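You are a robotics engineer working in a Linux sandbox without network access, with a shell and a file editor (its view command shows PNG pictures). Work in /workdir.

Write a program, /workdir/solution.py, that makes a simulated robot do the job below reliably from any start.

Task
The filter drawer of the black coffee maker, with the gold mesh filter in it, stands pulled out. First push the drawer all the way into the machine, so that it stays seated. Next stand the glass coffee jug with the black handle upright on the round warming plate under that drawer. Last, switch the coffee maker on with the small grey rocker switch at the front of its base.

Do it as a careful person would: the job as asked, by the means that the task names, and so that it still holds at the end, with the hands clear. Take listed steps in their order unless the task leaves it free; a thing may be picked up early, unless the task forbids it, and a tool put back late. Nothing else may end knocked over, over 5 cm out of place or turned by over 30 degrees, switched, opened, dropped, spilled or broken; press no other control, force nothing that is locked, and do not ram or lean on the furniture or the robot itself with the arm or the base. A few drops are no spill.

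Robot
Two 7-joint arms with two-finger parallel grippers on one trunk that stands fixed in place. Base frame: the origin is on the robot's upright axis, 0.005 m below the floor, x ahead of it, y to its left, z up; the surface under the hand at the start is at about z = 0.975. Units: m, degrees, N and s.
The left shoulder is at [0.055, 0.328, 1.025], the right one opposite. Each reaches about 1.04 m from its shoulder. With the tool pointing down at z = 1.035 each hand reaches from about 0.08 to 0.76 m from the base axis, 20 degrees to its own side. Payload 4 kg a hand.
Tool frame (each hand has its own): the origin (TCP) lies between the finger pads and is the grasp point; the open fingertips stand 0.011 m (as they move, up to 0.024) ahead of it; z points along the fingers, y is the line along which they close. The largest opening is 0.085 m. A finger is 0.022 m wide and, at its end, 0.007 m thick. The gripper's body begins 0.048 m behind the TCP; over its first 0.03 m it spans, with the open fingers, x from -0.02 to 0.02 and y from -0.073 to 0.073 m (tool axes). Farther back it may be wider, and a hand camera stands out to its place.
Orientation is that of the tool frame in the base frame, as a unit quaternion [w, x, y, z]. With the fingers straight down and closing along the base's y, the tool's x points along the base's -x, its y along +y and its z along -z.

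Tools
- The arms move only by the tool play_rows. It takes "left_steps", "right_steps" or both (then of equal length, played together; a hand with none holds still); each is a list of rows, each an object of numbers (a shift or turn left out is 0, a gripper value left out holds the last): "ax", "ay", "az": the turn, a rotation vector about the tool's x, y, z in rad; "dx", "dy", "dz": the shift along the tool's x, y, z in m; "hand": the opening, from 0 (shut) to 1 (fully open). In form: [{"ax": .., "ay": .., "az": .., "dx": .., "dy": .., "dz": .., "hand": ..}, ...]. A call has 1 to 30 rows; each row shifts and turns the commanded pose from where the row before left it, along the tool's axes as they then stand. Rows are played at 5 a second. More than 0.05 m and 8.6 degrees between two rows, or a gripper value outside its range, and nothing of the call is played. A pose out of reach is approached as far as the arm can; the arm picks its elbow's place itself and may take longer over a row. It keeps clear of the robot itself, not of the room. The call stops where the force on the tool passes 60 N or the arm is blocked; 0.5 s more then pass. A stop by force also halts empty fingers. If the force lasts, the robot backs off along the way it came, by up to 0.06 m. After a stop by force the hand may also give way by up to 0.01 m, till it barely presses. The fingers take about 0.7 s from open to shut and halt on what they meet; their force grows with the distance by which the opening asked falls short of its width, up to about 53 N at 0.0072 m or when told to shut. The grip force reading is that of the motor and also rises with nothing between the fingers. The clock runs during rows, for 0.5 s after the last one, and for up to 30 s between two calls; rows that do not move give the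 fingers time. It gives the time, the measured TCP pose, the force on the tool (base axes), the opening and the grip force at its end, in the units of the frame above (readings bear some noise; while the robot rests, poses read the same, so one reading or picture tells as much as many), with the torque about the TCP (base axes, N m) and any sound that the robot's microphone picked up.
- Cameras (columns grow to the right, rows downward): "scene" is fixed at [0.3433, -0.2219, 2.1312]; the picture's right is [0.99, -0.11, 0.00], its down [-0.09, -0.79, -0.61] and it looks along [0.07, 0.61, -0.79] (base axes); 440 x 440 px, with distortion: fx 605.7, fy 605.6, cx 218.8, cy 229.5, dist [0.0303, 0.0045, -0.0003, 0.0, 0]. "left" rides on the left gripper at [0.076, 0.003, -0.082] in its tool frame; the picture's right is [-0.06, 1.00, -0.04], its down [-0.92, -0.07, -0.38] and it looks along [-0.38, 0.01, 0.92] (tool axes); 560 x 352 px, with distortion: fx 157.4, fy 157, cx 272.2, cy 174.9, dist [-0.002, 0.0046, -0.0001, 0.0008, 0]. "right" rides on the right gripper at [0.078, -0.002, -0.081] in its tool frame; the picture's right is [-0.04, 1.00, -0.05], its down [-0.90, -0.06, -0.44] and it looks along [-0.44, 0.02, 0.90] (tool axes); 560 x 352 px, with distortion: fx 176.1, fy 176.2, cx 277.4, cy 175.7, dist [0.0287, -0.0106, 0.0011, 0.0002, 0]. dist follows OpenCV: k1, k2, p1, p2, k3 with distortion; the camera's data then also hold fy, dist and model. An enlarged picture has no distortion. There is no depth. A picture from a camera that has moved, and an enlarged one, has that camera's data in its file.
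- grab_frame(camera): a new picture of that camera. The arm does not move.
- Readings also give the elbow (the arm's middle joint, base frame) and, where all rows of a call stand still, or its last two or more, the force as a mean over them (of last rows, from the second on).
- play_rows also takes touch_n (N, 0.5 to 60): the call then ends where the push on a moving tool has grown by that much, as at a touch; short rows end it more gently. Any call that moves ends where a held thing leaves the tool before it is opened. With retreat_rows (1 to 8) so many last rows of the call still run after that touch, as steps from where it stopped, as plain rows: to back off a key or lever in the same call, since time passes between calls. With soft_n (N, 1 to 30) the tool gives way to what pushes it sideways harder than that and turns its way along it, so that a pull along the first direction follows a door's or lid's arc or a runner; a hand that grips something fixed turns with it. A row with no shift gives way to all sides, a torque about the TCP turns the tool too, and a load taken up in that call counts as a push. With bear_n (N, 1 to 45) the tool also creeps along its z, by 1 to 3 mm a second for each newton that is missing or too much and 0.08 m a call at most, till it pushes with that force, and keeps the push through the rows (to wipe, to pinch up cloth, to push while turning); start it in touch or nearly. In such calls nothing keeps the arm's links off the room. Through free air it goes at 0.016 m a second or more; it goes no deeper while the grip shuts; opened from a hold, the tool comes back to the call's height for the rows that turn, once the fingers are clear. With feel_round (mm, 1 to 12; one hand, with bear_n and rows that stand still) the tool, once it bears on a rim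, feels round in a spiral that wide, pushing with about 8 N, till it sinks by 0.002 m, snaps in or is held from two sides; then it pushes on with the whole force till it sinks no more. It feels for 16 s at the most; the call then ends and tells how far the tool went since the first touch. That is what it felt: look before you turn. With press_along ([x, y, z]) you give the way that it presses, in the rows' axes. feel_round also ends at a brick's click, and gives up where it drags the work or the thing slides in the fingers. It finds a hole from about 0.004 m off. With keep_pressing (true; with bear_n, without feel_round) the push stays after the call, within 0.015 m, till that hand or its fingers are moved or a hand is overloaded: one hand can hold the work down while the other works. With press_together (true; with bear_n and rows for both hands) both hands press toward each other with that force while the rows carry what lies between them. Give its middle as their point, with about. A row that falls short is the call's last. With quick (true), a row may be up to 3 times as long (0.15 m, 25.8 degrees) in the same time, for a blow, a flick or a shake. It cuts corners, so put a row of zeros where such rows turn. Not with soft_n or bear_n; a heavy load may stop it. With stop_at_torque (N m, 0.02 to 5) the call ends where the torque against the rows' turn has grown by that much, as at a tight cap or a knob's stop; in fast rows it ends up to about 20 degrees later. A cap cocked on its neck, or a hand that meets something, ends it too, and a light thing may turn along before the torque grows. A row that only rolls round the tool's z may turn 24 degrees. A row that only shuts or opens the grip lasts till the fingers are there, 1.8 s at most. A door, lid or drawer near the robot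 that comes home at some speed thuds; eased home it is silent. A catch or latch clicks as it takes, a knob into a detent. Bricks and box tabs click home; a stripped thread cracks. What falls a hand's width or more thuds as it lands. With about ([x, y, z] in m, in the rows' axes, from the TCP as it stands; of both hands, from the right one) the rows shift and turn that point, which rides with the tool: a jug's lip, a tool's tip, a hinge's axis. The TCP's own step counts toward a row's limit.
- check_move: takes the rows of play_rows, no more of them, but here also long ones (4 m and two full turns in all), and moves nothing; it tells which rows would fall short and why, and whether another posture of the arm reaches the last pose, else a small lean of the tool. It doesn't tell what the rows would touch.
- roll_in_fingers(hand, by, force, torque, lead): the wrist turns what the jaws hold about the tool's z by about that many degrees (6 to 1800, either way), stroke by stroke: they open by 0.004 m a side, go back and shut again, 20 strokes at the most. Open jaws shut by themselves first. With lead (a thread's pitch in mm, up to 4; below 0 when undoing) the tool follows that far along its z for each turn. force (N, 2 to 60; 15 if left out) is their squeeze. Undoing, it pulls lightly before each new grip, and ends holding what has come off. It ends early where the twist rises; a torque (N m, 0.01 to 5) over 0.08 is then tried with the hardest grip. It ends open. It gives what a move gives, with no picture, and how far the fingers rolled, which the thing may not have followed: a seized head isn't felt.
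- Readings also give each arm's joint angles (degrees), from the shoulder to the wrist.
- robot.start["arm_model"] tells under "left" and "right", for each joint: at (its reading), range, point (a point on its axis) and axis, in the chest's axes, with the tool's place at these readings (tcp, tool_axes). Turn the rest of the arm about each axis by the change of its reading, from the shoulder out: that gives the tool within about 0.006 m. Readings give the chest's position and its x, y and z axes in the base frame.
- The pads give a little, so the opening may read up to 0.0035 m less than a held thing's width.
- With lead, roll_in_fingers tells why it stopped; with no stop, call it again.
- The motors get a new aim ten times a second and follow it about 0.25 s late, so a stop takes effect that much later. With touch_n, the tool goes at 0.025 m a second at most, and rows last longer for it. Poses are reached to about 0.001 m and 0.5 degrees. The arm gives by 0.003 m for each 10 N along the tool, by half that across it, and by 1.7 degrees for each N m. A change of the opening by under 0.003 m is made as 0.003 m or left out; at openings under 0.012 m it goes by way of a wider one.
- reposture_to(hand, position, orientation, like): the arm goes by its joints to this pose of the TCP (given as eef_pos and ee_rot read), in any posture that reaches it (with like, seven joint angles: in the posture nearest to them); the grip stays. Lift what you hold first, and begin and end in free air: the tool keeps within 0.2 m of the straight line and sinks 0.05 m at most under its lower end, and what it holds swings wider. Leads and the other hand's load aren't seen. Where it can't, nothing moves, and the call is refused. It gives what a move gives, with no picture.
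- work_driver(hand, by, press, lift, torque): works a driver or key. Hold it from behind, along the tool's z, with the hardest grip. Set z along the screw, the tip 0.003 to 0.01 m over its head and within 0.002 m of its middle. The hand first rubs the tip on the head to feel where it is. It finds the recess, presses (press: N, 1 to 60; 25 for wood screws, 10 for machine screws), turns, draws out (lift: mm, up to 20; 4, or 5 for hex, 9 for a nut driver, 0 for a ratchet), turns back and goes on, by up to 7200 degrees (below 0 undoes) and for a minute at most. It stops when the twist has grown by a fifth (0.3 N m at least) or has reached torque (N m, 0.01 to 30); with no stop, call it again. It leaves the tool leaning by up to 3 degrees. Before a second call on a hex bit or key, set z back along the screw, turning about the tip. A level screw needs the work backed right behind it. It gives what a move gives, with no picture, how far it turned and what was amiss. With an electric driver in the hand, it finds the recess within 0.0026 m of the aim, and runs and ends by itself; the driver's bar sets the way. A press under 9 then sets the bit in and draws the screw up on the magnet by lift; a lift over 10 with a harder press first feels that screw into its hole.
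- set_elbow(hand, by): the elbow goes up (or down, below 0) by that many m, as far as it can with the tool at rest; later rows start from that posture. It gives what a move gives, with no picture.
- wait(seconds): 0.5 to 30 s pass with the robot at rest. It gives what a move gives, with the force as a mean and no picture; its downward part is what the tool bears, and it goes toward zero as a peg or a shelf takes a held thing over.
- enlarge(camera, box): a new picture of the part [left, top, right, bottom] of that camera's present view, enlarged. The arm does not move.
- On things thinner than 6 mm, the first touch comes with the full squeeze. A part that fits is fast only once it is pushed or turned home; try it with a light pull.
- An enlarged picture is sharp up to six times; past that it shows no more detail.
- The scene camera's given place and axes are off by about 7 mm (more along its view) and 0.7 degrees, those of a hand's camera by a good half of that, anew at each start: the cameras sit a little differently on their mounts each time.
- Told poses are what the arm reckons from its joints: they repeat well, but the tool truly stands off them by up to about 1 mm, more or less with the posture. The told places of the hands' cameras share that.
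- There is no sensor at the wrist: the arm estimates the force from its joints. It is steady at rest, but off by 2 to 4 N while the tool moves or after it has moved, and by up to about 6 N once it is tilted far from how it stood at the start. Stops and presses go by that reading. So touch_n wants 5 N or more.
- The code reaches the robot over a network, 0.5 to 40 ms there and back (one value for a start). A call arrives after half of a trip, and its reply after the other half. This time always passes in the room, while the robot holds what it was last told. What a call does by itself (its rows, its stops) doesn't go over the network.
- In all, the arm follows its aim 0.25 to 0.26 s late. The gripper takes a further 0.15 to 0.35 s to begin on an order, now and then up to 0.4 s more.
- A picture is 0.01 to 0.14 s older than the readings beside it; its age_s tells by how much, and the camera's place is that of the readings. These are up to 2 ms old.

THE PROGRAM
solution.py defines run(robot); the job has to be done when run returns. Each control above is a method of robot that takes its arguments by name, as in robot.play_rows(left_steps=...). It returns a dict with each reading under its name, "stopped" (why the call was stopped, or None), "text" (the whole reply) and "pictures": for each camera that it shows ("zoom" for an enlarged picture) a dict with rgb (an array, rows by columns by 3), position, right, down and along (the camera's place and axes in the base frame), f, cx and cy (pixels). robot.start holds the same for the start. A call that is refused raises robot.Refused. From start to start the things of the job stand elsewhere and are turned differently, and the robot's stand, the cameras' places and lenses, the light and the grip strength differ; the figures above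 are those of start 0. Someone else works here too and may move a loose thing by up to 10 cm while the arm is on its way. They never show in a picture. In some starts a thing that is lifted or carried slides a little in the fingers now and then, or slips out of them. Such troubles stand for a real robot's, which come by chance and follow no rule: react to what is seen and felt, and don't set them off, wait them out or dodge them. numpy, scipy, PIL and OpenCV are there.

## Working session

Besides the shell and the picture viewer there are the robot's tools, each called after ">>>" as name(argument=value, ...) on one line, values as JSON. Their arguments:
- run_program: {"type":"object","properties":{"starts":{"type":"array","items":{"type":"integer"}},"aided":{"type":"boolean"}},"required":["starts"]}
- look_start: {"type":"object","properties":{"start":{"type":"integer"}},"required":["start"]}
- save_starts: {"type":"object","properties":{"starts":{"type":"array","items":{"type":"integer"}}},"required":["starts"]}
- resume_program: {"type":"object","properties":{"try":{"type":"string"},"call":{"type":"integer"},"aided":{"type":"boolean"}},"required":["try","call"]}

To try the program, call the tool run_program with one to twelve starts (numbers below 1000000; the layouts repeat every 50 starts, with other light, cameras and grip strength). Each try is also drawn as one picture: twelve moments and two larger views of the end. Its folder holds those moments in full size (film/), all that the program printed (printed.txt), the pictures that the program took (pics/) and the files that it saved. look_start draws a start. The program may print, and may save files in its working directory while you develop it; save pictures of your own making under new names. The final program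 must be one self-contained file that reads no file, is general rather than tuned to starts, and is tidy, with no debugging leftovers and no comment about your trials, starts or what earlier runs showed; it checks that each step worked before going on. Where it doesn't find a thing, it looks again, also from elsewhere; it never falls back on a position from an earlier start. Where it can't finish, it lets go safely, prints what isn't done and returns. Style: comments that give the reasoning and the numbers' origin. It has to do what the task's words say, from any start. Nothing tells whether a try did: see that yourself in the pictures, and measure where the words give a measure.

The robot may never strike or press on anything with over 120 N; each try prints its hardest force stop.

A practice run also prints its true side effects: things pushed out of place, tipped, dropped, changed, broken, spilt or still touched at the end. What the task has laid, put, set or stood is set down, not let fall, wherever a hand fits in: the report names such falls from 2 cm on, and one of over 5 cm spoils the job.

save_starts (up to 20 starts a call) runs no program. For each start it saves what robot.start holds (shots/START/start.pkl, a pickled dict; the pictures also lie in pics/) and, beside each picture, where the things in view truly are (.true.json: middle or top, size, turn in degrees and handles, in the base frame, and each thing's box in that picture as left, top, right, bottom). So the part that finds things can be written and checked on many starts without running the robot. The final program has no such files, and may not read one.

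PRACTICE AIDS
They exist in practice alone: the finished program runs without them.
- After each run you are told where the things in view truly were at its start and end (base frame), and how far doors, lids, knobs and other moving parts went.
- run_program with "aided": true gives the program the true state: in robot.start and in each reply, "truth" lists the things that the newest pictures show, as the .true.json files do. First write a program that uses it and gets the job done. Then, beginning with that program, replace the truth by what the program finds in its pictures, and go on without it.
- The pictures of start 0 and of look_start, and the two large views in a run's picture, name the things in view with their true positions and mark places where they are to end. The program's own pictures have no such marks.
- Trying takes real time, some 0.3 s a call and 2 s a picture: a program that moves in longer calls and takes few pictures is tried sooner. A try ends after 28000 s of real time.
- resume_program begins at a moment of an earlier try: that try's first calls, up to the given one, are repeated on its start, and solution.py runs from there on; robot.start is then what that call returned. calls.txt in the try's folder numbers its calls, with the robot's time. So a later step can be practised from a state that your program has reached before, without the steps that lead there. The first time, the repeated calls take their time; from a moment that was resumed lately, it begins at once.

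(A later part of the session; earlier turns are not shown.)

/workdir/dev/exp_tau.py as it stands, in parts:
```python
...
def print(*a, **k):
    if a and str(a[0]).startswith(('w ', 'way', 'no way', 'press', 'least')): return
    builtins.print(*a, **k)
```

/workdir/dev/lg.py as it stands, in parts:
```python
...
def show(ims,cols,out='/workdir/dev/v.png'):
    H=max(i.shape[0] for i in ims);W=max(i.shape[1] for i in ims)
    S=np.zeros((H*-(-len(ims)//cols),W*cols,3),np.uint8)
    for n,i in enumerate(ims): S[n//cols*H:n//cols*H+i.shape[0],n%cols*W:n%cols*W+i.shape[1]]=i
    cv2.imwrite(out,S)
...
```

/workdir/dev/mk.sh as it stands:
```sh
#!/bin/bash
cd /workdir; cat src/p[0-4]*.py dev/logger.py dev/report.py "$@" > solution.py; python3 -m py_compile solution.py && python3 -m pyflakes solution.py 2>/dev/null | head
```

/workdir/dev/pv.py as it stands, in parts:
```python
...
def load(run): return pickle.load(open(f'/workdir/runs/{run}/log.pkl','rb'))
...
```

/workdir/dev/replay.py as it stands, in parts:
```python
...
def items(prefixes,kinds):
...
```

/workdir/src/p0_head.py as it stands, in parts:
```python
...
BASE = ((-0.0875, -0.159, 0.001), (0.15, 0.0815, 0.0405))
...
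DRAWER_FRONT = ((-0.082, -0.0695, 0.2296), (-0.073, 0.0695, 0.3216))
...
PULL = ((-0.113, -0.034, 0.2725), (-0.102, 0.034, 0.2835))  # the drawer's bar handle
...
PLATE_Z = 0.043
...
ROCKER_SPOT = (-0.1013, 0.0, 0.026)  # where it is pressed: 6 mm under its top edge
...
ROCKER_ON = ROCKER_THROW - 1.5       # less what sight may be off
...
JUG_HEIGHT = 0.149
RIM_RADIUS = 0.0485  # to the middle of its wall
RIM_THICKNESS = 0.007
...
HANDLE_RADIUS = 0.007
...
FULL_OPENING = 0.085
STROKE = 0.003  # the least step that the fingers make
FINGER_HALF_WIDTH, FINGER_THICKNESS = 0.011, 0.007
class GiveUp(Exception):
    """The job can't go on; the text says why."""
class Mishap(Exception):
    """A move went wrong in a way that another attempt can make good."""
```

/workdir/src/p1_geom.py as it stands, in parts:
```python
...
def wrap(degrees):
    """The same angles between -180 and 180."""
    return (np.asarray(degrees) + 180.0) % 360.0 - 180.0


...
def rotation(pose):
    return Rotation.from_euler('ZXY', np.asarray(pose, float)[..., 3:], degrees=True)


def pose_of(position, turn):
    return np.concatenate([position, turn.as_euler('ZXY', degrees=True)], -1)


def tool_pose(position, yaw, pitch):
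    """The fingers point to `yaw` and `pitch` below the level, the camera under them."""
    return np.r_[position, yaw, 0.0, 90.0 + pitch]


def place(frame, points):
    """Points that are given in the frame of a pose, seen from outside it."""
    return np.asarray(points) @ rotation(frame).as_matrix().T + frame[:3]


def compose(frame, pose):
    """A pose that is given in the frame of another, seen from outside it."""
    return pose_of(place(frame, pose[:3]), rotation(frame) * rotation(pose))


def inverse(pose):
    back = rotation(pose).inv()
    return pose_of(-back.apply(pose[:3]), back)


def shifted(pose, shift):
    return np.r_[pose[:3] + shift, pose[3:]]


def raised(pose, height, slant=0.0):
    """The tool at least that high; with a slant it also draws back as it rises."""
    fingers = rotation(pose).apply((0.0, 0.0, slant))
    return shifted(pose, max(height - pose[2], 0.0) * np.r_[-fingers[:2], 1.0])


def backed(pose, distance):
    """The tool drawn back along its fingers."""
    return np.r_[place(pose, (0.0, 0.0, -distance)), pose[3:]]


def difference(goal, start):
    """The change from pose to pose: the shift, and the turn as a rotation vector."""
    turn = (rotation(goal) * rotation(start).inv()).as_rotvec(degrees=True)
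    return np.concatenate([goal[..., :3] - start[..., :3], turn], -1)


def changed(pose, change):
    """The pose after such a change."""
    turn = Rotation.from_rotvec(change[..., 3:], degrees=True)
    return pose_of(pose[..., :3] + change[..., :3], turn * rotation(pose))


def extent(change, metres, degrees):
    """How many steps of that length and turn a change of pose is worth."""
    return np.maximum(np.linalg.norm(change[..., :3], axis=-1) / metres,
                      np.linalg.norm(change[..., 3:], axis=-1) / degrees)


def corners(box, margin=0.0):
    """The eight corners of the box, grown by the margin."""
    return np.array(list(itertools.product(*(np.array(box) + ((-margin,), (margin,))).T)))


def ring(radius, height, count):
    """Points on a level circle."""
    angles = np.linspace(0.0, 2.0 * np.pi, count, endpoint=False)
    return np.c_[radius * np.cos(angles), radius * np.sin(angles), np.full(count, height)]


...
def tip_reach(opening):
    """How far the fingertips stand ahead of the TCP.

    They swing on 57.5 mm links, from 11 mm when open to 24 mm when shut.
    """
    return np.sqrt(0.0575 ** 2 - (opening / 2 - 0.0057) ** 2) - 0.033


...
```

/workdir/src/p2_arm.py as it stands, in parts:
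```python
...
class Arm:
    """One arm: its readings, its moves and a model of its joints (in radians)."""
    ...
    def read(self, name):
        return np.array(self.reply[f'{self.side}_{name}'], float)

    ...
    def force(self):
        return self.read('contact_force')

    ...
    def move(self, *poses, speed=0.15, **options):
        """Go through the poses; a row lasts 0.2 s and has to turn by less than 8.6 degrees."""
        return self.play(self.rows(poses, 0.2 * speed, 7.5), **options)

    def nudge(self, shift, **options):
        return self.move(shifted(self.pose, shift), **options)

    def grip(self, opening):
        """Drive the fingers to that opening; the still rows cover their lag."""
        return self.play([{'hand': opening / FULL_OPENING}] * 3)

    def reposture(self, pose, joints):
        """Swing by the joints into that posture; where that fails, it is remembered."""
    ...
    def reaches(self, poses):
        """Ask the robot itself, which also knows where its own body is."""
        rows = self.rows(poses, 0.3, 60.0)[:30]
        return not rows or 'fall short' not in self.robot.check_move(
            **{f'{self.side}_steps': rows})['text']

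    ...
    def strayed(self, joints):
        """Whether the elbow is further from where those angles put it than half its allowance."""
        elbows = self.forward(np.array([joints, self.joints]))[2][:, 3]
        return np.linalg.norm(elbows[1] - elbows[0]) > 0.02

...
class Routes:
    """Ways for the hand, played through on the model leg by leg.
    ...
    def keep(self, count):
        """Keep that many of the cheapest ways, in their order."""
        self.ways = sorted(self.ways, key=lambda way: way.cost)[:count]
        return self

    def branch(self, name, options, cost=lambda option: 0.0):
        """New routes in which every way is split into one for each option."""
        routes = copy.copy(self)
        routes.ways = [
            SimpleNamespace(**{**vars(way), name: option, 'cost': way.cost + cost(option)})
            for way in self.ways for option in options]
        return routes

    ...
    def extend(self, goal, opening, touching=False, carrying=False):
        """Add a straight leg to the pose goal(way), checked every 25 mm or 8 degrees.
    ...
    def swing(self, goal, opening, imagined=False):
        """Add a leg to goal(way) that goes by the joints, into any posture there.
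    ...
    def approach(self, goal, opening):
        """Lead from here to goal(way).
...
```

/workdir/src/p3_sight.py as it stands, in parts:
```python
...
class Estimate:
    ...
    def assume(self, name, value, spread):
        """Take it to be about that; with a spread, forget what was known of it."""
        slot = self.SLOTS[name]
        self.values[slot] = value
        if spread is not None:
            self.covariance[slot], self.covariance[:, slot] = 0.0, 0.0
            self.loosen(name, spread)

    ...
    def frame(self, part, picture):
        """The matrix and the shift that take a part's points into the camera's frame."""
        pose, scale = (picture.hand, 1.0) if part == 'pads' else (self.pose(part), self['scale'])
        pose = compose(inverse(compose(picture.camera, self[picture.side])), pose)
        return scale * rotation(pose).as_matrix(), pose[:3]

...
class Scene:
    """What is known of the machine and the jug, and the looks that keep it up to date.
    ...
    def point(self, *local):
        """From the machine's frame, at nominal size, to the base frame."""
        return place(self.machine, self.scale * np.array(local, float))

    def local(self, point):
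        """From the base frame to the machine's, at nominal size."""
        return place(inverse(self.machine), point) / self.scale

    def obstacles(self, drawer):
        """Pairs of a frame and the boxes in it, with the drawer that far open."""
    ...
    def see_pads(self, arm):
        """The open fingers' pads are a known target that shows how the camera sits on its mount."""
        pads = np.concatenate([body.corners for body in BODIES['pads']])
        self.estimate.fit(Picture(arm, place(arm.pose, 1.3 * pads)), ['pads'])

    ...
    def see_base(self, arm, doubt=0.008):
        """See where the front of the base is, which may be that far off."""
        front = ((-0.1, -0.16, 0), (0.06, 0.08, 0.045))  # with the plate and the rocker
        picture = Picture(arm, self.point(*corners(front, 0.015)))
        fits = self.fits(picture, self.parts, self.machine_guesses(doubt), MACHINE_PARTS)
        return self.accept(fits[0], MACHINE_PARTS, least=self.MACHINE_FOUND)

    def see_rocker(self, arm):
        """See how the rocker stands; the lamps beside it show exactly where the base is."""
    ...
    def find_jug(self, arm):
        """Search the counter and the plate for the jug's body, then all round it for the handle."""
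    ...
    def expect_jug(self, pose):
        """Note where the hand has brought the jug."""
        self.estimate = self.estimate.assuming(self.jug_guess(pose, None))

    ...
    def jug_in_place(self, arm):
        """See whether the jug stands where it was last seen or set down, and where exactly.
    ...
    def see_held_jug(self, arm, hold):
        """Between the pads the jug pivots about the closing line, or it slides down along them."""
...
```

```bash
cd /workdir; cat > src/p4_job.py <<'E'


# ======== The job


def grasp_at(hand, thickness=None, cost=0.0):
    """A way to hold the jug: the hand's pose in the jug's frame, and the reverse."""
    return SimpleNamespace(hand=hand, jug=inverse(hand), thickness=thickness, cost=cost)


def placing_grasps(scale):
    """On the handle's bend, which can't pivot between the pads as a straight bar can.

    Steeper than 45 degrees the hand would not pass under the drawer's handle.
    """
    return [grasp_at(tool_pose(scale * np.array((0.105, 0.0, 0.125)), 180, pitch),
                     2 * HANDLE_RADIUS * scale, 0.02 * (45 - pitch))
            for pitch in (45, 39, 30, 20)]


def turning_grasps(scale):
    """From above: on the handle's top bar or, where the hand has no room there, on the rim."""
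    bar = [grasp_at(tool_pose(scale * np.array((0.084, 0.0, 0.14)), yaw, pitch),
                    2 * HANDLE_RADIUS * scale, 0.02 * (90 - pitch))
           for yaw in (0, 180) for pitch in (90, 70, 55)]
    points = scale * ring(RIM_RADIUS, JUG_HEIGHT + 0.002, 12)  # the handle joins at the first
    rim = [grasp_at(tool_pose(points[i], 30 * i + side, pitch),
                    RIM_THICKNESS * scale, 3 + 0.05 * (90 - pitch))
           for i in range(1, 12) for side in (-90, 90) for pitch in (90, 65, 45)]
    return bar + rim + placing_grasps(scale)


def squeezes(scale):
    """Ways to span the base's front edge, one fingertip on the base and one on the rocker.

    Each has, in the machine's frame, the pose of the upper fingertip, the direction from
    the lower finger to the upper, and the opening at which both touch.
    """
    found, spot = [], scale * np.array(ROCKER_SPOT)
    # Rolled by about a quarter turn, the fingers close one under the other.
    rolls = np.outer((-1, 1), range(50, 131, 10)).ravel()
    for yaw, pitch, roll in itertools.product(range(-8, 41, 8), (41, 47, 53, 59, 64), rolls):
        turn = Rotation.from_euler('ZYZ', (yaw, 90 + pitch, roll), degrees=True)
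        across, closing, _ = turn.as_matrix().T
        closing = closing * np.sign(closing[2])
        leading = FINGER_HALF_WIDTH * across * np.sign(across[0])   # the corner on the rocker
        hanging = -FINGER_HALF_WIDTH * across * np.sign(across[2])  # the corner on the base
        opening = (scale * BASE[1][2] - (spot - leading + hanging)[2]) / closing[2]
        upper_tip = spot - leading + opening * closing
        # The foothold has to lie on the 19 mm between the base's edge and the jug, better
        # past the edge's rounding; and the closing has to go mainly into the machine.
        inset = (upper_tip + hanging)[0] - scale * BASE[0][0]
        if 0.002 < inset < 0.019 * scale and closing[0] > 0.6:
            found.append(SimpleNamespace(
                pose=pose_of(upper_tip, turn), closing=closing, opening=opening,
                cost=2 * closing[1] ** 2 + 1000 * max(0.006 - inset, 0.0)))
    return found


class Job:
    """The three steps, each as a look that tells whether it is done and an attempt at it."""
    OPENING = 0.05  # leaves 18 mm on each side of the handle
    LIFT = 0.012    # how high the jug's foot is carried over what it crosses
    RUN_UP = 0.06   # the hand comes and goes so far along its fingers: about their length
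    # Headings of the jug's handle, where 180 is straight out: before the base, and on the
    # plate with their costs. Around 195 the handle hangs over the hand's way to the switch.
    ENTRIES = (180, 195, 210, 225)
    HEADINGS = {172: 0.3, 180: 0.3, 187: 1.0, 195: 4.0, 203: 1.0, 210: 0.0}
    BEFORE_BASE = -0.18  # where the jug's belly is still 2 cm from the base
    # Spots of the counter that leave room for the handle to swing round.
    PIVOTS = ((-0.27, -0.05, 0), (-0.27, 0, 0), (-0.35, -0.03, 0), (-0.2, -0.03, 0))
    # Views, in the order in which they are tried: the target in the machine's frame, and the
    # camera's distance, yaw and dip. They come from the right, away from the side wall; from
    # aside, the drawer's opening and the rocker's tilt show.
    DRAWER_VIEWS = [((-0.1, -0.02, 0.15), 0.4, yaw, dip)
                    for yaw, dip in ((25, 28), (38, 38), (12, 20))]
    JUG_VIEWS = [((x, -0.02, 0.08), 0.32, yaw, dip) for x, yaw, dip in
                 ((-0.28, 10, 68), (-0.12, 20, 45), (-0.38, 30, 70), (-0.25, 45, 55))]
    SWITCH_VIEWS = [((-0.09, -0.01, 0.04), 0.25, yaw, dip)
                    for yaw, dip in ((20, 38), (28, 28), (5, 30))]

    def __init__(self, robot):
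        self.arm, self.idle_arm = Arm(robot, 'left'), Arm(robot, 'right')
        self.scene = Scene()
        self.hold = None     # the hand's pose in the frame of the jug that it holds
        self.trail = []      # the poses of the jug since the hand went for it
        self.dead_ends = []  # poses of the jug from which there was no way onto the plate
        self.squeezed = []   # for each squeeze, how far the fingers were told to close

    # ---- getting about and looking

    def routes(self):
        return Routes(self.arm, self.idle_arm, self.scene)

    def travel(self, *poses, **options):
        """A move on which nothing is meant to stop the hand."""
        if not self.arm.move(*poses, **options):
            raise Mishap(self.arm.reply['stopped'])

    def go(self, plan):
        """Go along the way that plan() gives, to the end of its approach; None if there is none.

        Where the arm does not take the posture that was foreseen, the plan is made anew.
        """
        for _ in range(6):
            way, first = plan(), 1
            if way is None:
                break
            if way.swing:
                index, joints = way.swing
                self.travel(*way.poses[1:index])
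                first = index + 1
                if not (self.arm.reposture(way.poses[index], joints)
                        and self.arm.reaches(way.poses[first:])):
                    continue
            index, joints = way.arrival
            self.travel(*way.poses[first:index])
            if index is None or not self.arm.strayed(joints):
                return way
        return None

    def press(self, direction, depth, force):
        """Go on by millimetres till the push that way has grown by the force, or to that depth."""
        before = self.arm.force
        for _ in range(round(depth / 0.001)):
            going = self.arm.nudge(0.001 * np.asarray(direction))
            if not going or (before - self.arm.force) @ direction > force:
                break

    def bear_down(self, free, force, floor):
        """Raise or lower the hand, not under the floor, till it bears down with that force.

        `free` is the force as it was read in free air, where it is off by a few newtons.
        """
        for _ in range(20):
            missing = force - (self.arm.force - free)[2]
            # Reaching out like this the arm gives by 0.6 mm a newton, so 0.4 can't overshoot.
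            sink = min(np.clip(4e-4 * missing, -0.005, 0.005), self.arm.pose[2] - floor)
            if abs(sink) < 0.001 or not self.arm.nudge((0, 0, -sink)):
                break

    def view(self, target, distance, yaw, dip):
        """Bring the camera as near to that view of the target as there is room for."""
        def viewpoint(way):
            further, aside, steeper = way.change
            heading, pitch = self.scene.yaw + yaw + aside, dip + steeper
            eye = backed(tool_pose(self.scene.point(*target), heading, pitch), distance + further)
            # 17 degrees above the tool's axis is the middle of what the fingers leave in view.
            pose = tool_pose(eye[:3], heading, pitch + 17)
            return np.r_[place(pose, -self.arm.camera), pose[3:]]

        def plan():
            changes = list(itertools.product((0, 0.05), (0, -15, 15, -30, 30), (0, -12, 12, -24)))
            routes = self.routes().branch(
                'change', changes, lambda change: np.abs(change) @ (20, 0.04, 0.08))
            return routes.approach(viewpoint, self.arm.opening).best()

        self.go(plan)
        self.arm.grip(FULL_OPENING)  # shut fingers would hide the middle of the view

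    def survey(self, outward, pitch):
        """Look for the machine from above the shoulder, where nothing unseen can be in the way."""
        side = 1 if self.arm.side == 'left' else -1
        wrists = corners(((0.08, 0.25 * side, 1.56), (0.13, 0.2 * side, 1.62)))

        def lookout(way):  # the wrist is 0.31 m behind the TCP
            return backed(tool_pose(way.wrist, outward * side, pitch), -0.31)

        def plan():
            # First straight up, well over a jug's height: the fingers may begin in its mouth.
            routes = self.routes().extend(lambda way: raised(way.poses[0], 1.22), FULL_OPENING)
            routes = routes.branch('wrist', wrists, lambda at: 20 * np.abs(at - wrists[0]).sum())
            swung = routes.swing(lookout, FULL_OPENING)
            routes.extend(lookout, FULL_OPENING).ways += swung.ways
            return routes.best()

        if self.go(plan) is None:
            return False
        self.scene.see_pads(self.arm)
        return self.scene.find_machine(self.arm)

    def find_machine(self):
        """Look round with one hand after the other; the one whose shoulder is nearer works."""
        for outward, pitch, _ in itertools.product((10, -25), (41, 52), range(2)):
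            if self.survey(outward, pitch):
                break
            self.arm, self.idle_arm = self.idle_arm, self.arm
        else:
            raise GiveUp('the coffee maker was not found')
        own, other = (np.linalg.norm(arm.points[1] - self.scene.machine[:3])
                      for arm in (self.arm, self.idle_arm))
        if other < own:
            self.arm, self.idle_arm = self.idle_arm, self.arm
            self.survey(0, 41)

    def inspect(self, see, what, views):
        """Look from one view after the other; where all fail, find the machine afresh first."""
        for afresh in (False, True):
            if afresh:
                self.find_machine()
            for view in views:
                self.view(*view)
                if see(self.arm):
                    return
        raise GiveUp(f'{what} could not be made out')

    # ---- the drawer

    def drawer_is_shut(self):
        self.inspect(self.scene.see_machine, 'the drawer', self.DRAWER_VIEWS)
        return self.scene.drawer < 0.004  # what sight may be off

    def pushing_pose(self, way, opening):
        """The shut fingertips on the front of the drawer when it is that far open.

        The fingers pass 4 mm over the drawer's handle, so they can't slip when they bear down.
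        """
        scene = self.scene
        yaw, pitch = np.radians((way.yaw, way.pitch))
        (front, _, _), (bar_x, _, bar_z) = DRAWER_FRONT[0], np.mean(PULL, 0)
        # A little to the right, toward the middle of the machine's footprint.
        bar = scene.point(bar_x - opening, -0.012, bar_z)
        over_bar = (FINGER_HALF_WIDTH + scene.scale * (PULL[1][2] - bar_z)) / np.cos(pitch) + 0.004
        # How far the fingers reach past the bar till a corner of theirs meets the front.
        ahead = (scene.scale * (front - bar_x) - FINGER_THICKNESS * np.sin(yaw)) / np.cos(yaw)
        reach = (ahead - FINGER_HALF_WIDTH * np.sin(pitch)) / np.cos(pitch)
        pose = tool_pose(bar + (0, 0, over_bar), scene.yaw + way.yaw, way.pitch)
        return backed(pose, tip_reach(0.0) - reach)

    def plan_pushing(self):
        def at_front(way):
            return self.pushing_pose(way, self.scene.drawer)

        routes = self.routes().branch('yaw', (0, 10, 20, 30), lambda yaw: 0.03 * yaw)
        routes = routes.branch('pitch', (45, 38, 30, 20), lambda pitch: 0.03 * abs(38 - pitch))
        routes = routes.approach(lambda way: backed(at_front(way), self.RUN_UP), 0.0)
        routes.extend(at_front, 0.0, touching=True)
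        routes.obstacles = self.scene.obstacles(0.0)  # the drawer goes in before the hand
        return routes.extend(lambda way: self.pushing_pose(way, 0.0), 0.0, touching=True).best()

    def push_drawer(self):
        """Push the drawer home, bearing down on its handle so that the light machine stays put."""
        arm, scene = self.arm, self.scene
        arm.grip(0.0)
        way = self.go(self.plan_pushing)
        if way is None:
            raise GiveUp('the hand has no way to the drawer')
        scene.see_base(arm, 0.004)
        self.travel(backed(self.pushing_pose(way, scene.drawer), 0.01), touch_n=10)
        free, floor = arm.force, self.pushing_pose(way, 0.0)[2] - 0.018
        self.travel(self.pushing_pose(way, scene.drawer), speed=0.02)
        pushes = [0.0]
        # In three stretches with a look after each, as the seat moves if the machine slides.
        # The last aims 4 mm past the seat, which shows as 8 N more than the running drawer takes.
        for rest in (0.06, 0.015, -0.004):
            seat = self.pushing_pose(way, 0.0)
            limit = 40 if rest > 0 else np.median(pushes[-5:]) + 8  # a drawer takes up to 36 N
            for _ in range(60):
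                to_go = (seat - arm.pose)[:3] @ scene.inward
                if to_go <= rest or pushes[-1] >= limit:
                    break
                # A push 0.28 m up tips the machine back, a load before its feet tips it forward,
                # and its own weight holds 0.5 N m. Its feet hold 3 N and a fifth of the load.
                balance = (0.28 * pushes[-1] + 0.5) / (0.02 + to_go)
                self.bear_down(free, np.clip(min(balance, 5 * (pushes[-1] - 3)), 0, 35), floor)
                self.travel(shifted(arm.pose, 0.004 * scene.inward))
                pushes.append((free - arm.force) @ scene.inward)
            scene.estimate.assume('drawer', max(to_go, 0.0) / scene.scale, 0.004)
            scene.see_base(arm, 0.004)
        # The push is eased to 9 N before the load comes off, or the machine would slide.
        self.press(-scene.inward, 0.01, pushes[-1] - 9)
        self.bear_down(free, 0, floor)
        # Up before back: fingers that slide along the handle would draw the drawer out again.
        clear = raised(arm.pose, arm.pose[2] + 0.015, slant=0.3)
        arm.move(clear, speed=0.02)
        arm.move(backed(clear, self.RUN_UP))

    # ---- the jug

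    def jug_is_on_plate(self):
        scene = self.scene
        if not (scene.jug_known and scene.jug_in_place(self.arm) or scene.find_jug(self.arm)):
            self.inspect(scene.find_jug, 'an upright jug', self.JUG_VIEWS)
        x, y, z = scene.local(scene.jug[:3])
        return np.hypot(x, y) < 0.012 and z > PLATE_Z / 2  # so all of its foot is on the plate

    def routes_to_jug(self, grasps):
        """Ways to take the jug with one of those grasps and to lift it."""
        def taking(way):
            return compose(way.jug, way.grasp.hand)

        routes = self.routes().branch('jug', [self.scene.jug])
        routes = routes.branch('grasp', grasps, lambda grasp: grasp.cost)
        routes = routes.approach(lambda way: backed(taking(way), self.RUN_UP), self.OPENING)
        routes.extend(taking, self.OPENING, touching=True).keep(200)
        return self.carried(routes, lambda way: shifted(way.jug, (0, 0, self.LIFT)))

    def carried(self, routes, jug):
        """Add a leg that carries the jug to the pose jug(way)."""
        return routes.extend(
            lambda way: compose(jug(way), way.grasp.hand), self.OPENING, carrying=True)

    def lifted_jug(self, spot, heading):
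        """The jug's pose as it is carried over that spot of the machine's frame."""
        return np.r_[self.scene.point(*spot) + (0, 0, self.LIFT), self.scene.yaw + heading, 0, 0]

    def placing_stations(self, way):
        """The jug's poses on its way in: low before the base, raised there, and over the plate.

        It stays low for as long as it can, so that it has not far to fall.
        """
        x, y, z = self.scene.local(way.jug[:3])
        low = max(x, self.BEFORE_BASE - 0.04), np.clip(y, -0.05, 0.01), z
        return [self.lifted_jug(low, way.entry),
                self.lifted_jug((max(x, self.BEFORE_BASE), 0, PLATE_Z), way.entry),
                self.lifted_jug((0, 0, PLATE_Z), way.heading)]

    def plan_placing(self):
        routes = self.routes_to_jug(placing_grasps(self.scene.scale)).branch('entry', self.ENTRIES)
        routes = routes.branch('heading', self.HEADINGS, self.HEADINGS.get)
        for i in range(3):
            self.carried(routes, lambda way, i=i: self.placing_stations(way)[i])
        return routes.best()

    def staging_poses(self):
        """Lifted poses from which the jug could be put in, and what that would cost.

        They are found backward: by taking the jug off the plate in thought.
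        """
        routes = self.routes().branch('heading', self.HEADINGS, self.HEADINGS.get)
        routes = routes.branch('grasp', placing_grasps(self.scene.scale), lambda grasp: grasp.cost)
        routes = routes.swing(
            lambda way: compose(self.lifted_jug((0, 0, PLATE_Z), way.heading), way.grasp.hand),
            self.OPENING, imagined=True).keep(40).branch('entry', self.ENTRIES)
        self.carried(routes, lambda way: self.lifted_jug((self.BEFORE_BASE, 0, PLATE_Z), way.entry))
        routes = routes.keep(60).branch('spot', list(itertools.product(
            (self.BEFORE_BASE, -0.22, -0.27, -0.33), (-0.05, -0.02, 0.01), (0.0,))))
        for way in routes.ways:
            way.jug = shifted(self.lifted_jug(way.spot, way.entry), (0, 0, -self.LIFT))
        self.carried(routes, lambda way: self.placing_stations(way)[0])
        self.carried(routes, lambda way: shifted(way.jug, (0, 0, self.LIFT)))
        routes.extend(
            lambda way: backed(way.poses[-1], self.RUN_UP + 0.01), self.OPENING, carrying=True)
        best = {}
        for way in routes.keep(None).ways:
            if all(extent(difference(way.jug, jug), 0.015, 10) > 1 for jug in self.dead_ends):
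                best.setdefault(way.entry, way)
        return {tuple(shifted(way.jug, (0, 0, self.LIFT))): way.cost for way in best.values()}

    def turning_stations(self, way):
        """The jug's poses: where it has room to turn, half turned, turned, and over its goal."""
        pivot = self.lifted_jug(way.pivot, 0)[:3]
        spin, goal = way.turn
        stations = ((pivot, 0.0), (pivot, 0.5), (pivot, 1.0), (goal or pivot, 1.0))
        return [np.r_[position, way.jug[3] + part * spin, 0, 0] for position, part in stations]

    def plan_turning(self):
        """Stand the jug where it can be put in from; failing that, turn it part of the way."""
        jug, stagings = self.scene.jug, self.staging_poses()
        routes = self.routes_to_jug(turning_grasps(self.scene.scale))
        routes = routes.branch('pivot', self.PIVOTS).branch('turn', [(0.0, None)])
        self.carried(routes, lambda way: self.turning_stations(way)[0]).keep(300)
        for rest in (0, 50, 110):  # the degrees that are left to the next grasp
            turns = {}
            for staging, cost in stagings.items():
                short = wrap(staging[3] - jug[3])
                for whole in (short, short - np.copysign(360, short)):  # either way round
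                    if abs(whole) >= 1.3 * rest:
                        spin = whole - np.copysign(rest, whole)
                        turns.setdefault((spin, None if rest else staging[:3]), 2 * cost)
            turned = routes.branch('turn', turns, turns.get)
            for i in (1, 2, 3):
                self.carried(turned, lambda way, i=i: self.turning_stations(way)[i])
            turned.extend(lambda way: backed(way.poses[-1], 0.05), self.OPENING, carrying=True)
            way = turned.best()
            if way is not None:
                return way
        return None

    def take_jug(self, way):
        """After a last look, grip the jug and lift it; the opening tells what was gripped."""
        scene, arm = self.scene, self.arm
        if not scene.jug_in_place(arm):
            raise Mishap('the jug has been moved')
        self.trail = [scene.jug]
        self.travel(compose(scene.jug, way.grasp.hand), touch_n=10)
        arm.grip(0.0)
        if abs(arm.opening - way.grasp.thickness) > 0.004:  # the pads give by up to 3.5 mm
            raise Mishap('the fingers missed the jug')
        self.hold = way.grasp.hand
        self.carry(shifted(scene.jug, (0, 0, self.LIFT)))
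        self.check_hold()

    def carry(self, jug, **options):
        """Bring the held jug to that pose."""
        self.travel(compose(jug, self.hold), speed=0.08, **options)
        self.trail.append(jug)

    def holds_jug(self):
        return self.hold is not None and self.arm.opening > 0.003  # half of the rim's thickness

    def check_hold(self):
        """See how the jug has slid in the fingers; the next move makes up for it."""
        if not self.holds_jug():
            raise Mishap('the jug slipped out of the fingers')
        seen = self.scene.see_held_jug(self.arm, self.hold)
        self.hold = compose(inverse(self.scene.jug), self.arm.pose)
        return seen

    def set_down(self):
        """Lower the jug till the counter or the plate has taken over most of its 5 N."""
        scene = self.scene
        if self.arm.nudge((0, 0, 0.005 - self.LIFT), speed=0.01, touch_n=7):
            self.press((0, 0, -1), 0.025, 3.5)
        jug = compose(self.arm.pose, inverse(self.hold))
        x, y, _ = scene.local(jug[:3])
        scene.expect_jug(np.r_[scene.point(x, y, PLATE_Z if x > BASE[0][0] else 0), jug[3], 0, 0])

    def release(self):
        self.arm.grip(self.OPENING)
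        self.hold, self.trail = None, []
        self.arm.move(backed(self.arm.pose, self.RUN_UP), speed=0.08)

    def let_go(self):
        """End a hold safely: the jug goes back the way it came and is set down."""
        if self.holds_jug():
            self.arm.move(*(compose(jug, self.hold) for jug in self.trail[:0:-1]), speed=0.08)
            self.set_down()
        if self.trail:
            self.release()

    def place_jug(self, way):
        """Carry the jug over the plate; near the machine a touch stops it."""
        self.take_jug(way)
        before, level, over = self.placing_stations(way)
        self.carry(before)
        self.carry(level, touch_n=8)
        if not self.check_hold():
            raise Mishap('the jug has slid far in the fingers')
        self.carry(level, touch_n=8)
        if np.linalg.norm((self.hold - way.grasp.hand)[:3]) > 0.005:  # more than sight is off
            routes = self.routes().branch('grasp', [grasp_at(self.hold)])
            if not self.carried(routes, lambda _: over).ways:
                raise Mishap('the jug has slid so far that the hand would meet the drawer')
        self.carry(over, touch_n=8)
        # Under the drawer there is no room to lift a jug that has slid; it is only centred.
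        self.check_hold()
        self.carry(np.r_[over[:2], min(over[2], self.scene.jug[2]), over[3:]], touch_n=8)

    def turn_jug(self, way):
        """Turn the jug low over the counter, and level it again at the end."""
        self.take_jug(way)
        stations = self.turning_stations(way)
        for station in stations:
            self.carry(station)
        self.check_hold()
        self.carry(stations[-1])

    def move_jug(self):
        """Put the jug on the plate or, if its handle is out of reach for that, turn it first."""
        self.arm.grip(self.OPENING)
        way = self.go(self.plan_placing)
        if way is not None:
            self.place_jug(way)
        else:
            self.dead_ends.append(self.scene.jug)
            way = self.go(self.plan_turning)
            if way is None:
                raise GiveUp('the hand has no way to take the jug')
            self.turn_jug(way)
        self.set_down()
        self.release()

    # ---- the switch

    def machine_is_on(self):
        """The task says that it is off, so no look counts as on before the rocker was pressed."""
        scene = self.scene
        self.inspect(lambda arm: scene.see_base(arm) and scene.see_rocker(arm),
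                     'the switch', self.SWITCH_VIEWS)
        return bool(self.squeezed) and scene.rocker > ROCKER_ON

    def squeezing_pose(self, way, height):
        """The upper fingertip that high over its foothold, the lower one 8 mm off the rocker."""
        squeeze = way.squeeze
        opening = squeeze.opening + 0.008
        pose = shifted(squeeze.pose, (0, 0, height) - squeeze.closing * opening / 2)
        return compose(self.scene.machine, backed(pose, tip_reach(opening)))

    def plan_switching(self):
        opening, options = self.arm.opening, squeezes(self.scene.scale)
        routes = self.routes().branch('squeeze', options, lambda option: option.cost)
        routes = routes.approach(
            lambda way: backed(self.squeezing_pose(way, 0.005), self.RUN_UP + 0.01), opening)
        return routes.extend(lambda way: self.squeezing_pose(way, 0), opening, touching=True).best()

    def squeeze_rocker(self):
        """Press the rocker by closing the fingers, while the upper one pins the machine down.

        A plain push would slide the machine away before a stiff rocker gives. Such a rocker
        feels just like one at its stop, and closing on against the stop drags the fingers
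        over it. So a squeeze ends early, but never at the same stroke as one before it.
        """
        arm, scene = self.arm, self.scene
        arm.grip(0.04)  # midway between the narrow squeezes and the wide ones
        way = self.go(self.plan_switching)
        if way is None:
            raise GiveUp('the hand has no way to the switch')
        contact, closing = way.squeeze.opening, rotation(scene.machine).apply(way.squeeze.closing)
        arm.grip(contact + 0.008)
        scene.see_base(arm, 0.002)
        for _ in range(2):  # the second move makes up for what the first fell short
            self.travel(self.squeezing_pose(way, 0.005), touch_n=10)
        free, floor = arm.force, arm.pose[2] - 0.014  # the lower finger stays off the counter
        for depth in itertools.count(STROKE - 0.008, STROKE):
            # The foothold holds by friction, so the hand bears down about as hard as it grips.
            self.bear_down(free, np.clip(arm.read('grip_force'), 13, 19), floor)
            before = arm.opening
            # The robot stops the call where a pinched thing gives way. The rocker's throw takes
            # about 4.5 mm of closing; asking for as much again gives some 20 N.
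            thrown = not arm.grip(max(contact - depth, 0.0)) or arm.opening < contact - 0.0045
            if depth > (0 if thrown else 0.009) and depth not in self.squeezed:
                break
            # The hand follows the closing. Under a hard grip it also rocks by 1.5 degrees about
            # the upper fingertip, against the twist by which the wrist gives way.
            pose = shifted(arm.pose, closing * (before - arm.opening) / 2)
            fingers = rotation(pose).apply((0, 0, 1))
            rock = 1.5 * (arm.read('grip_force') > 12) * np.cross(fingers, closing)
            lever = closing * arm.opening / 2 + fingers * tip_reach(arm.opening)
            arm.move(changed(pose, np.r_[np.cross(lever, np.radians(rock)), rock]))
        self.squeezed.append(depth)
        # The fingers draw off lengthwise: if they opened or rose, they would wipe the rocker back.
        arm.move(backed(arm.pose, 0.008), speed=0.005)
        if arm.read('grip_force') > 8:  # they still pinch, and would take the machine along
            arm.grip(arm.opening)
        for distance in (0.01, self.RUN_UP - 0.01):
            arm.move(backed(arm.pose, distance))

    # ---- the whole

    def achieve(self, is_done, attempt, attempts):
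        """Make attempts till the look shows that it is done."""
        for made in range(attempts + 1):
            try:
                if is_done():
                    return
                if made < attempts:
                    attempt()
            except Mishap as mishap:
                print(f'Beginning anew: {mishap}')
                self.let_go()
        raise GiveUp(f'{attempts} attempts failed')

    def withdraw(self):
        """Let go of what is held, and take the hand well away from the machine."""
        self.let_go()
        if self.scene.kitchen is not None:
            with contextlib.suppress(Mishap):
                self.view(*self.DRAWER_VIEWS[0])


def run(robot):
    """Do the three steps in their order; if one can't be done, stop there and say so."""
    job = Job(robot)
    drawer = 'shut the filter drawer', job.drawer_is_shut, job.push_drawer, 3
    # The jug may take four grasps even where it is not moved and does not slip.
    jug = 'stand the jug on the warming plate', job.jug_is_on_plate, job.move_jug, 12
    switch = 'switch the coffee maker on', job.machine_is_on, job.squeeze_rocker, 5
    steps = [drawer, jug, switch, drawer, jug]  # the first two have to hold in the end, too
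    try:
        job.find_machine()
        while steps:
            job.achieve(*steps[0][1:])
            del steps[0]
    except (GiveUp, Mishap, robot.Refused) as reason:
        undone = steps[:-2] or steps[:1]
        print(f'Not done: {"; ".join(step[0] for step in undone)} ({reason}).')
    job.withdraw()
E
awk 'length>100{print FILENAME": "FNR}' src/p4*.py; dev/mk.sh; cat dev/fake.py dev/fk.sh
```

```text
"""Offline kinematic stand-in for the robot, to test the planner."""
import sys,pickle,time,io,contextlib,numpy as np
sys.path.insert(0,'/workdir/dev')
from tab import truth
src=''.join(open('/workdir/'+f).read() for f in ('src/p0_head.py','src/p1_geom.py','src/p2_arm.py','src/p4_job.py','dev/aided_scene.py'))
import types; S=types.ModuleType('S'); exec(compile(src,'S','exec'),S.__dict__)
S.Job.bear_down=lambda *a:None
class Fake:
    class Refused(Exception): pass
    def __init__(s,n,jug=None):
        s.start=pickle.load(open(f'/workdir/shots/{n}/start.pkl','rb')); s.now=dict(s.start); s.T=truth(n)
        s.arms={k:S.Arm(s,k) for k in('left','right')}
        s.m,s.k,_,s.jug,_=S.true_state(s.T); s.hold=None
        if jug is not None: s.jug=np.r_[S.place(s.m,s.k*np.r_[jug[:2],0]),s.m[3]+jug[2],0,0]
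    def truth(s):
        h=np.radians(s.jug[3]); c=s.T['coffee carafe']
        c.update(centre=s.jug[:3]+0.0235*s.k*np.array([np.cos(h),np.sin(h),0]),yaw=s.jug[3]+90,foot_top_z=[s.jug[2],0]); return s.T
    def reposture_to(s,hand,position,orientation,like):
        a=s.arms[hand]; a.reply=s.now; s.gap(a,np.linspace(a.joints,np.radians(like),20))
        s.now=dict(s.now); s.now.update({hand+'_eef_pos':position,hand+'_ee_rot':orientation,hand+'_joint angles':like}); return s.now
    def gap(s,a,q):
        b=a.balls(q,S.hand_balls(a.opening)[1]); b[...,:3]=S.place(S.inverse(s.m),b[...,:3]); g=S.box_gaps(b,s.k*np.array(S.KITCHEN))
        if g.min()<s.least[0]: s.least=(round(g.min(),3),[int(x) for x in np.unravel_index(g.argmin(),g.shape)[1:]])
    least=(1,0)
    def check_move(s,**k): return {'text':''}
    def play_rows(s,left_steps=None,right_steps=None,**o):
        side='left' if left_steps else 'right'; a=s.arms[side]; a.reply=s.now; p=a.pose; q=a.joints[None]; w=a.opening
        for r in left_steps or right_steps:
            g=lambda *k:[r.get(x,0) for x in k]
            assert np.linalg.norm(g('dx','dy','dz'))<=0.05 and np.degrees(np.linalg.norm(g('ax','ay','az')))<8.6
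            p=S.compose(p,S.pose_of(g('dx','dy','dz'),S.Rotation.from_rotvec(g('ax','ay','az'))))
            q,ok=a.follow(q,p[None])
            if not ok[0]: q,ok=a.follow(q,p[None])
            if not ok[0]: print('SHORT',p,np.degrees(q).round())
            s.gap(a,q)
            tip=S.place(S.inverse(s.m),S.place(p,(0,0,0.024)))/s.k
            dr=s.T['filter drawer']
            if abs(tip[2]-0.285)<0.02 and abs(tip[1])<0.03 and tip[0]>-0.099:
                dr['handles']=[np.array(dr['handles'][0])-np.array(dr['axis'])*dr['now']]; dr['now']=0
            if tip[2]<0.048 and tip[0]>-0.112: s.T['coffee maker switch']={'now':12}
            if s.hold is not None: s.jug=S.compose(p,s.hold)
            if 'hand' in r:
                w=r['hand']*0.085; s.hold=None
                l=S.place(S.inverse(s.jug),p[:3])/s.k
                if w==0 and np.hypot(*l[:2])<0.11 and 0.1<l[2]<0.16:
                    s.hold=S.compose(S.inverse(p),s.jug); w=s.k*(0.007 if np.hypot(*l[:2])<0.07 else 0.014)
                elif w>0: s.jug[2]=s.m[2]+(0.043*s.k if s.jug[2]>s.m[2]+0.02 else 0)
        s.now=dict(s.now); s.now.update({side+'_eef_pos':p[:3],side+'_ee_rot':np.roll(S.rotation(p).as_quat(),1),side+'_joint angles':np.degrees(q[0]),side+'_gripper_width':w,'stopped':None})
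        return s.now
def one(a):
    n,jug=a; o=io.StringIO(); t=time.time()
    with contextlib.redirect_stdout(o): f=Fake(n,jug); j=S.compose(S.inverse(f.m),f.jug); S.run(f)
    return f'== {n} jug {j[:2]/f.k} {j[3]:.0f}  {time.time()-t:.0f}s {f.least[0]} {f.least[1]} '+o.getvalue().replace('no way 0;','-').replace('\n',' | ')+'\n'
def case(n):
    n=int(n)
    if n<40: return n,None
    r=np.random.default_rng(n)
    while True:
        j=np.array([r.uniform(-0.39,-0.17),r.uniform(-0.08,0.048),r.uniform(-180,180)]); h=j[:2]+0.115*np.array([np.cos(np.radians(j[2])),np.sin(np.radians(j[2]))])
        if h[1]<0.12 and h[0]<-0.094 and h[1]>-0.18: return n%40,j
if __name__=='__main__':
    from multiprocessing import Pool
    with Pool(2) as P:
        for r in P.imap(one,[case(n) for n in sys.argv[1:]]): print(r,end='',flush=True)
#!/bin/bash
cd /workdir; OMP_NUM_THREADS=1 timeout 400 python3 dev/fake.py "$@" > /tmp/f.txt;  sed 's/way 0 //g; s/Not done:[^(]*/ND/' /tmp/f.txt | cut -c1-230
```

```bash
cd /workdir && ls -la . src dev | head -120 && wc -l src/*.py && cat dev/mk.sh
```

```text
.:
total 124
drwxr-xr-x   9 agent agent  4096 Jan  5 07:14 .
drwxr-xr-x  22 root  root   4096 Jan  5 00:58 ..
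drwxr-xr-x   2 agent agent  4096 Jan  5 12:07 __pycache__
drwxr-xr-x   6 agent agent  4096 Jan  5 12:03 dev
drwxr-xr-x   2 agent agent  4096 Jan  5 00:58 pics
drwxr-xr-x 136 agent agent  4096 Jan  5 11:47 runs
drwxr-xr-x  42 agent agent  4096 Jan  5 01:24 shots
-rw-r--r--   1 agent agent 90014 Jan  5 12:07 solution.py
drwxr-xr-x   2 agent agent  4096 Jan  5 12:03 src
drwxr-xr-x   3 agent agent  4096 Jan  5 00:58 start0

dev:
total 14160
drwxr-xr-x 6 agent agent    4096 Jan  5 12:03 .
drwxr-xr-x 9 agent agent    4096 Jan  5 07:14 ..
-rw-r--r-- 1 agent agent    7469 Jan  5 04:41 aided_scene.py
-rw-r--r-- 1 agent agent    5715 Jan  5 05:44 ba.py
-rw-r--r-- 1 agent agent    3687 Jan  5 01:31 base0.py
-rw-r--r-- 1 agent agent    1082 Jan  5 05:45 dims.json
-rw-r--r-- 1 agent agent     376 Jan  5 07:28 ed.py
-rw-r--r-- 1 agent agent    1393 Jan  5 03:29 exp_null.py
-rw-r--r-- 1 agent agent    2077 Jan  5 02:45 exp_tau.py
-rw-r--r-- 1 agent agent    4145 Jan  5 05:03 fake.py
-rwxr-xr-x 1 agent agent     160 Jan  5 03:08 fk.sh
-rwxr-xr-x 1 agent agent     616 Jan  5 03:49 fs.sh
-rw-r--r-- 1 agent agent     693 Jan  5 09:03 gal.py
-rw-r--r-- 1 agent agent    1862 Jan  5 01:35 kin0.py
-rw-r--r-- 1 agent agent     964 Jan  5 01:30 lg.py
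-rw-r--r-- 1 agent agent    2571 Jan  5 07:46 logger.py
-rw-r--r-- 1 agent agent     485 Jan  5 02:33 lv.py
-rw-r--r-- 1 agent agent     687 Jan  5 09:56 mg.py
-rwxr-xr-x 1 agent agent     180 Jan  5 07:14 mk.sh
-rwxr-xr-x 1 agent agent     125 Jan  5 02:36 mk_aided.sh
-rw-r--r-- 1 agent agent    2599 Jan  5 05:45 mounts.pkl
-rw-r--r-- 1 agent agent     556 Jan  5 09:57 null.py
-rw-r--r-- 1 agent agent     835 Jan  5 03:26 null0.py
-rw-r--r-- 1 agent agent    2538 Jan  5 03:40 null1.py
-rw-r--r-- 1 agent agent    1114 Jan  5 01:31 ortho.py
-rw-r--r-- 1 agent agent     665 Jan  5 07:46 ov.py
-rw-r--r-- 1 agent agent    3455 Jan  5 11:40 pv.py
-rw-r--r-- 1 agent agent    3151 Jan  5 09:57 replay.py
-rw-r--r-- 1 agent agent    2071 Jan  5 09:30 report.py
-rw-r--r-- 1 agent agent     926 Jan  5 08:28 rk.py
-rw-r--r-- 1 agent agent     618 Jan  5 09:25 rv.py
-rw-r--r-- 1 agent agent    1195 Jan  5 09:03 scan.py
-rw-r--r-- 1 agent agent     711 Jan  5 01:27 sheet.py
-rw-r--r-- 1 agent agent 3105455 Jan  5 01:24 sheet0.png
-rw-r--r-- 1 agent agent 3331627 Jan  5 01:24 sheet1.png
-rw-r--r-- 1 agent agent 3269282 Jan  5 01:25 sheetL0.png
-rw-r--r-- 1 agent agent     989 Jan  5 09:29 slides.py
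-rw-r--r-- 1 agent agent    1472 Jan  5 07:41 sq.py
drwxr-xr-x 2 agent agent    4096 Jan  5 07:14 src_bak_0714
drwxr-xr-x 2 agent agent    4096 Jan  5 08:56 src_bak_0856
drwxr-xr-x 2 agent agent    4096 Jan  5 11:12 src_bak_1120
drwxr-xr-x 2 agent agent    4096 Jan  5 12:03 src_bak_pretidy
-rw-r--r-- 1 agent agent    1965 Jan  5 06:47 t_fit.py
-rw-r--r-- 1 agent agent     623 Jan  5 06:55 t_guess.py
-rw-r--r-- 1 agent agent    1317 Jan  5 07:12 t_held.py
-rw-r--r-- 1 agent agent    1450 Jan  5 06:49 t_jug.py
-rw-r--r-- 1 agent agent     988 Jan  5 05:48 t_machine.py
-rw-r--r-- 1 agent agent     745 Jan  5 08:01 t_rock.py
-rw-r--r-- 1 agent agent     802 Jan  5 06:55 t_search.py
-rw-r--r-- 1 agent agent    1570 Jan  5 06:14 t_survey.py
-rw-r--r-- 1 agent agent     810 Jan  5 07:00 t_switch.py
-rw-r--r-- 1 agent agent    1102 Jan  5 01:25 tab.py
-rw-r--r-- 1 agent agent     828 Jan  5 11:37 td.py
-rw-r--r-- 1 agent agent     659 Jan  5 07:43 tj.py
-rw-r--r-- 1 agent agent     713 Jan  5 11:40 tk.py
-rw-r--r-- 1 agent agent     876 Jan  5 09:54 tq.py
-rw-r--r-- 1 agent agent     684 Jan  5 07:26 tr.py
-rw-r--r-- 1 agent agent    1006 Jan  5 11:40 ts.py
-rw-r--r-- 1 agent agent     619 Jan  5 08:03 tune2.py
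-rw-r--r-- 1 agent agent    1018 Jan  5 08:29 tune3.py
-rw-r--r-- 1 agent agent    1996 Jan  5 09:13 tune4.py
-rw-r--r-- 1 agent agent    2375 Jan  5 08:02 tune_rock.py
-rw-r--r-- 1 agent agent  490257 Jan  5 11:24 v.png
-rw-r--r-- 1 agent agent 4024697 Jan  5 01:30 v1.png
-rw-r--r-- 1 agent agent    2209 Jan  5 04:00 why.py
-rw-r--r-- 1 agent agent    2086 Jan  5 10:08 x_release.py
-rw-r--r-- 1 agent agent     735 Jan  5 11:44 x_views.py

src:
total 104
drwxr-xr-x 2 agent agent  4096 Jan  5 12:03 .
drwxr-xr-x 9 agent agent  4096 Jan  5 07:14 ..
-rw-r--r-- 1 agent agent  4016 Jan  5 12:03 p0_head.py
-rw-r--r-- 1 agent agent  5304 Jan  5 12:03 p1_geom.py
-rw-r--r-- 1 agent agent 16519 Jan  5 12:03 p2_arm.py
-rw-r--r-- 1 agent agent 30149 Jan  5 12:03 p3_sight.py
-rw-r--r-- 1 agent agent 29384 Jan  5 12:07 p4_job.py
   86 src/p0_head.py
  141 src/p1_geom.py
  313 src/p2_arm.py
  541 src/p3_sight.py
  578 src/p4_job.py
 1659 total
#!/bin/bash
cd /workdir; cat src/p[0-4]*.py dev/logger.py dev/report.py "$@" > solution.py; python3 -m py_compile solution.py && python3 -m pyflakes solution.py 2>/dev/null | head
```

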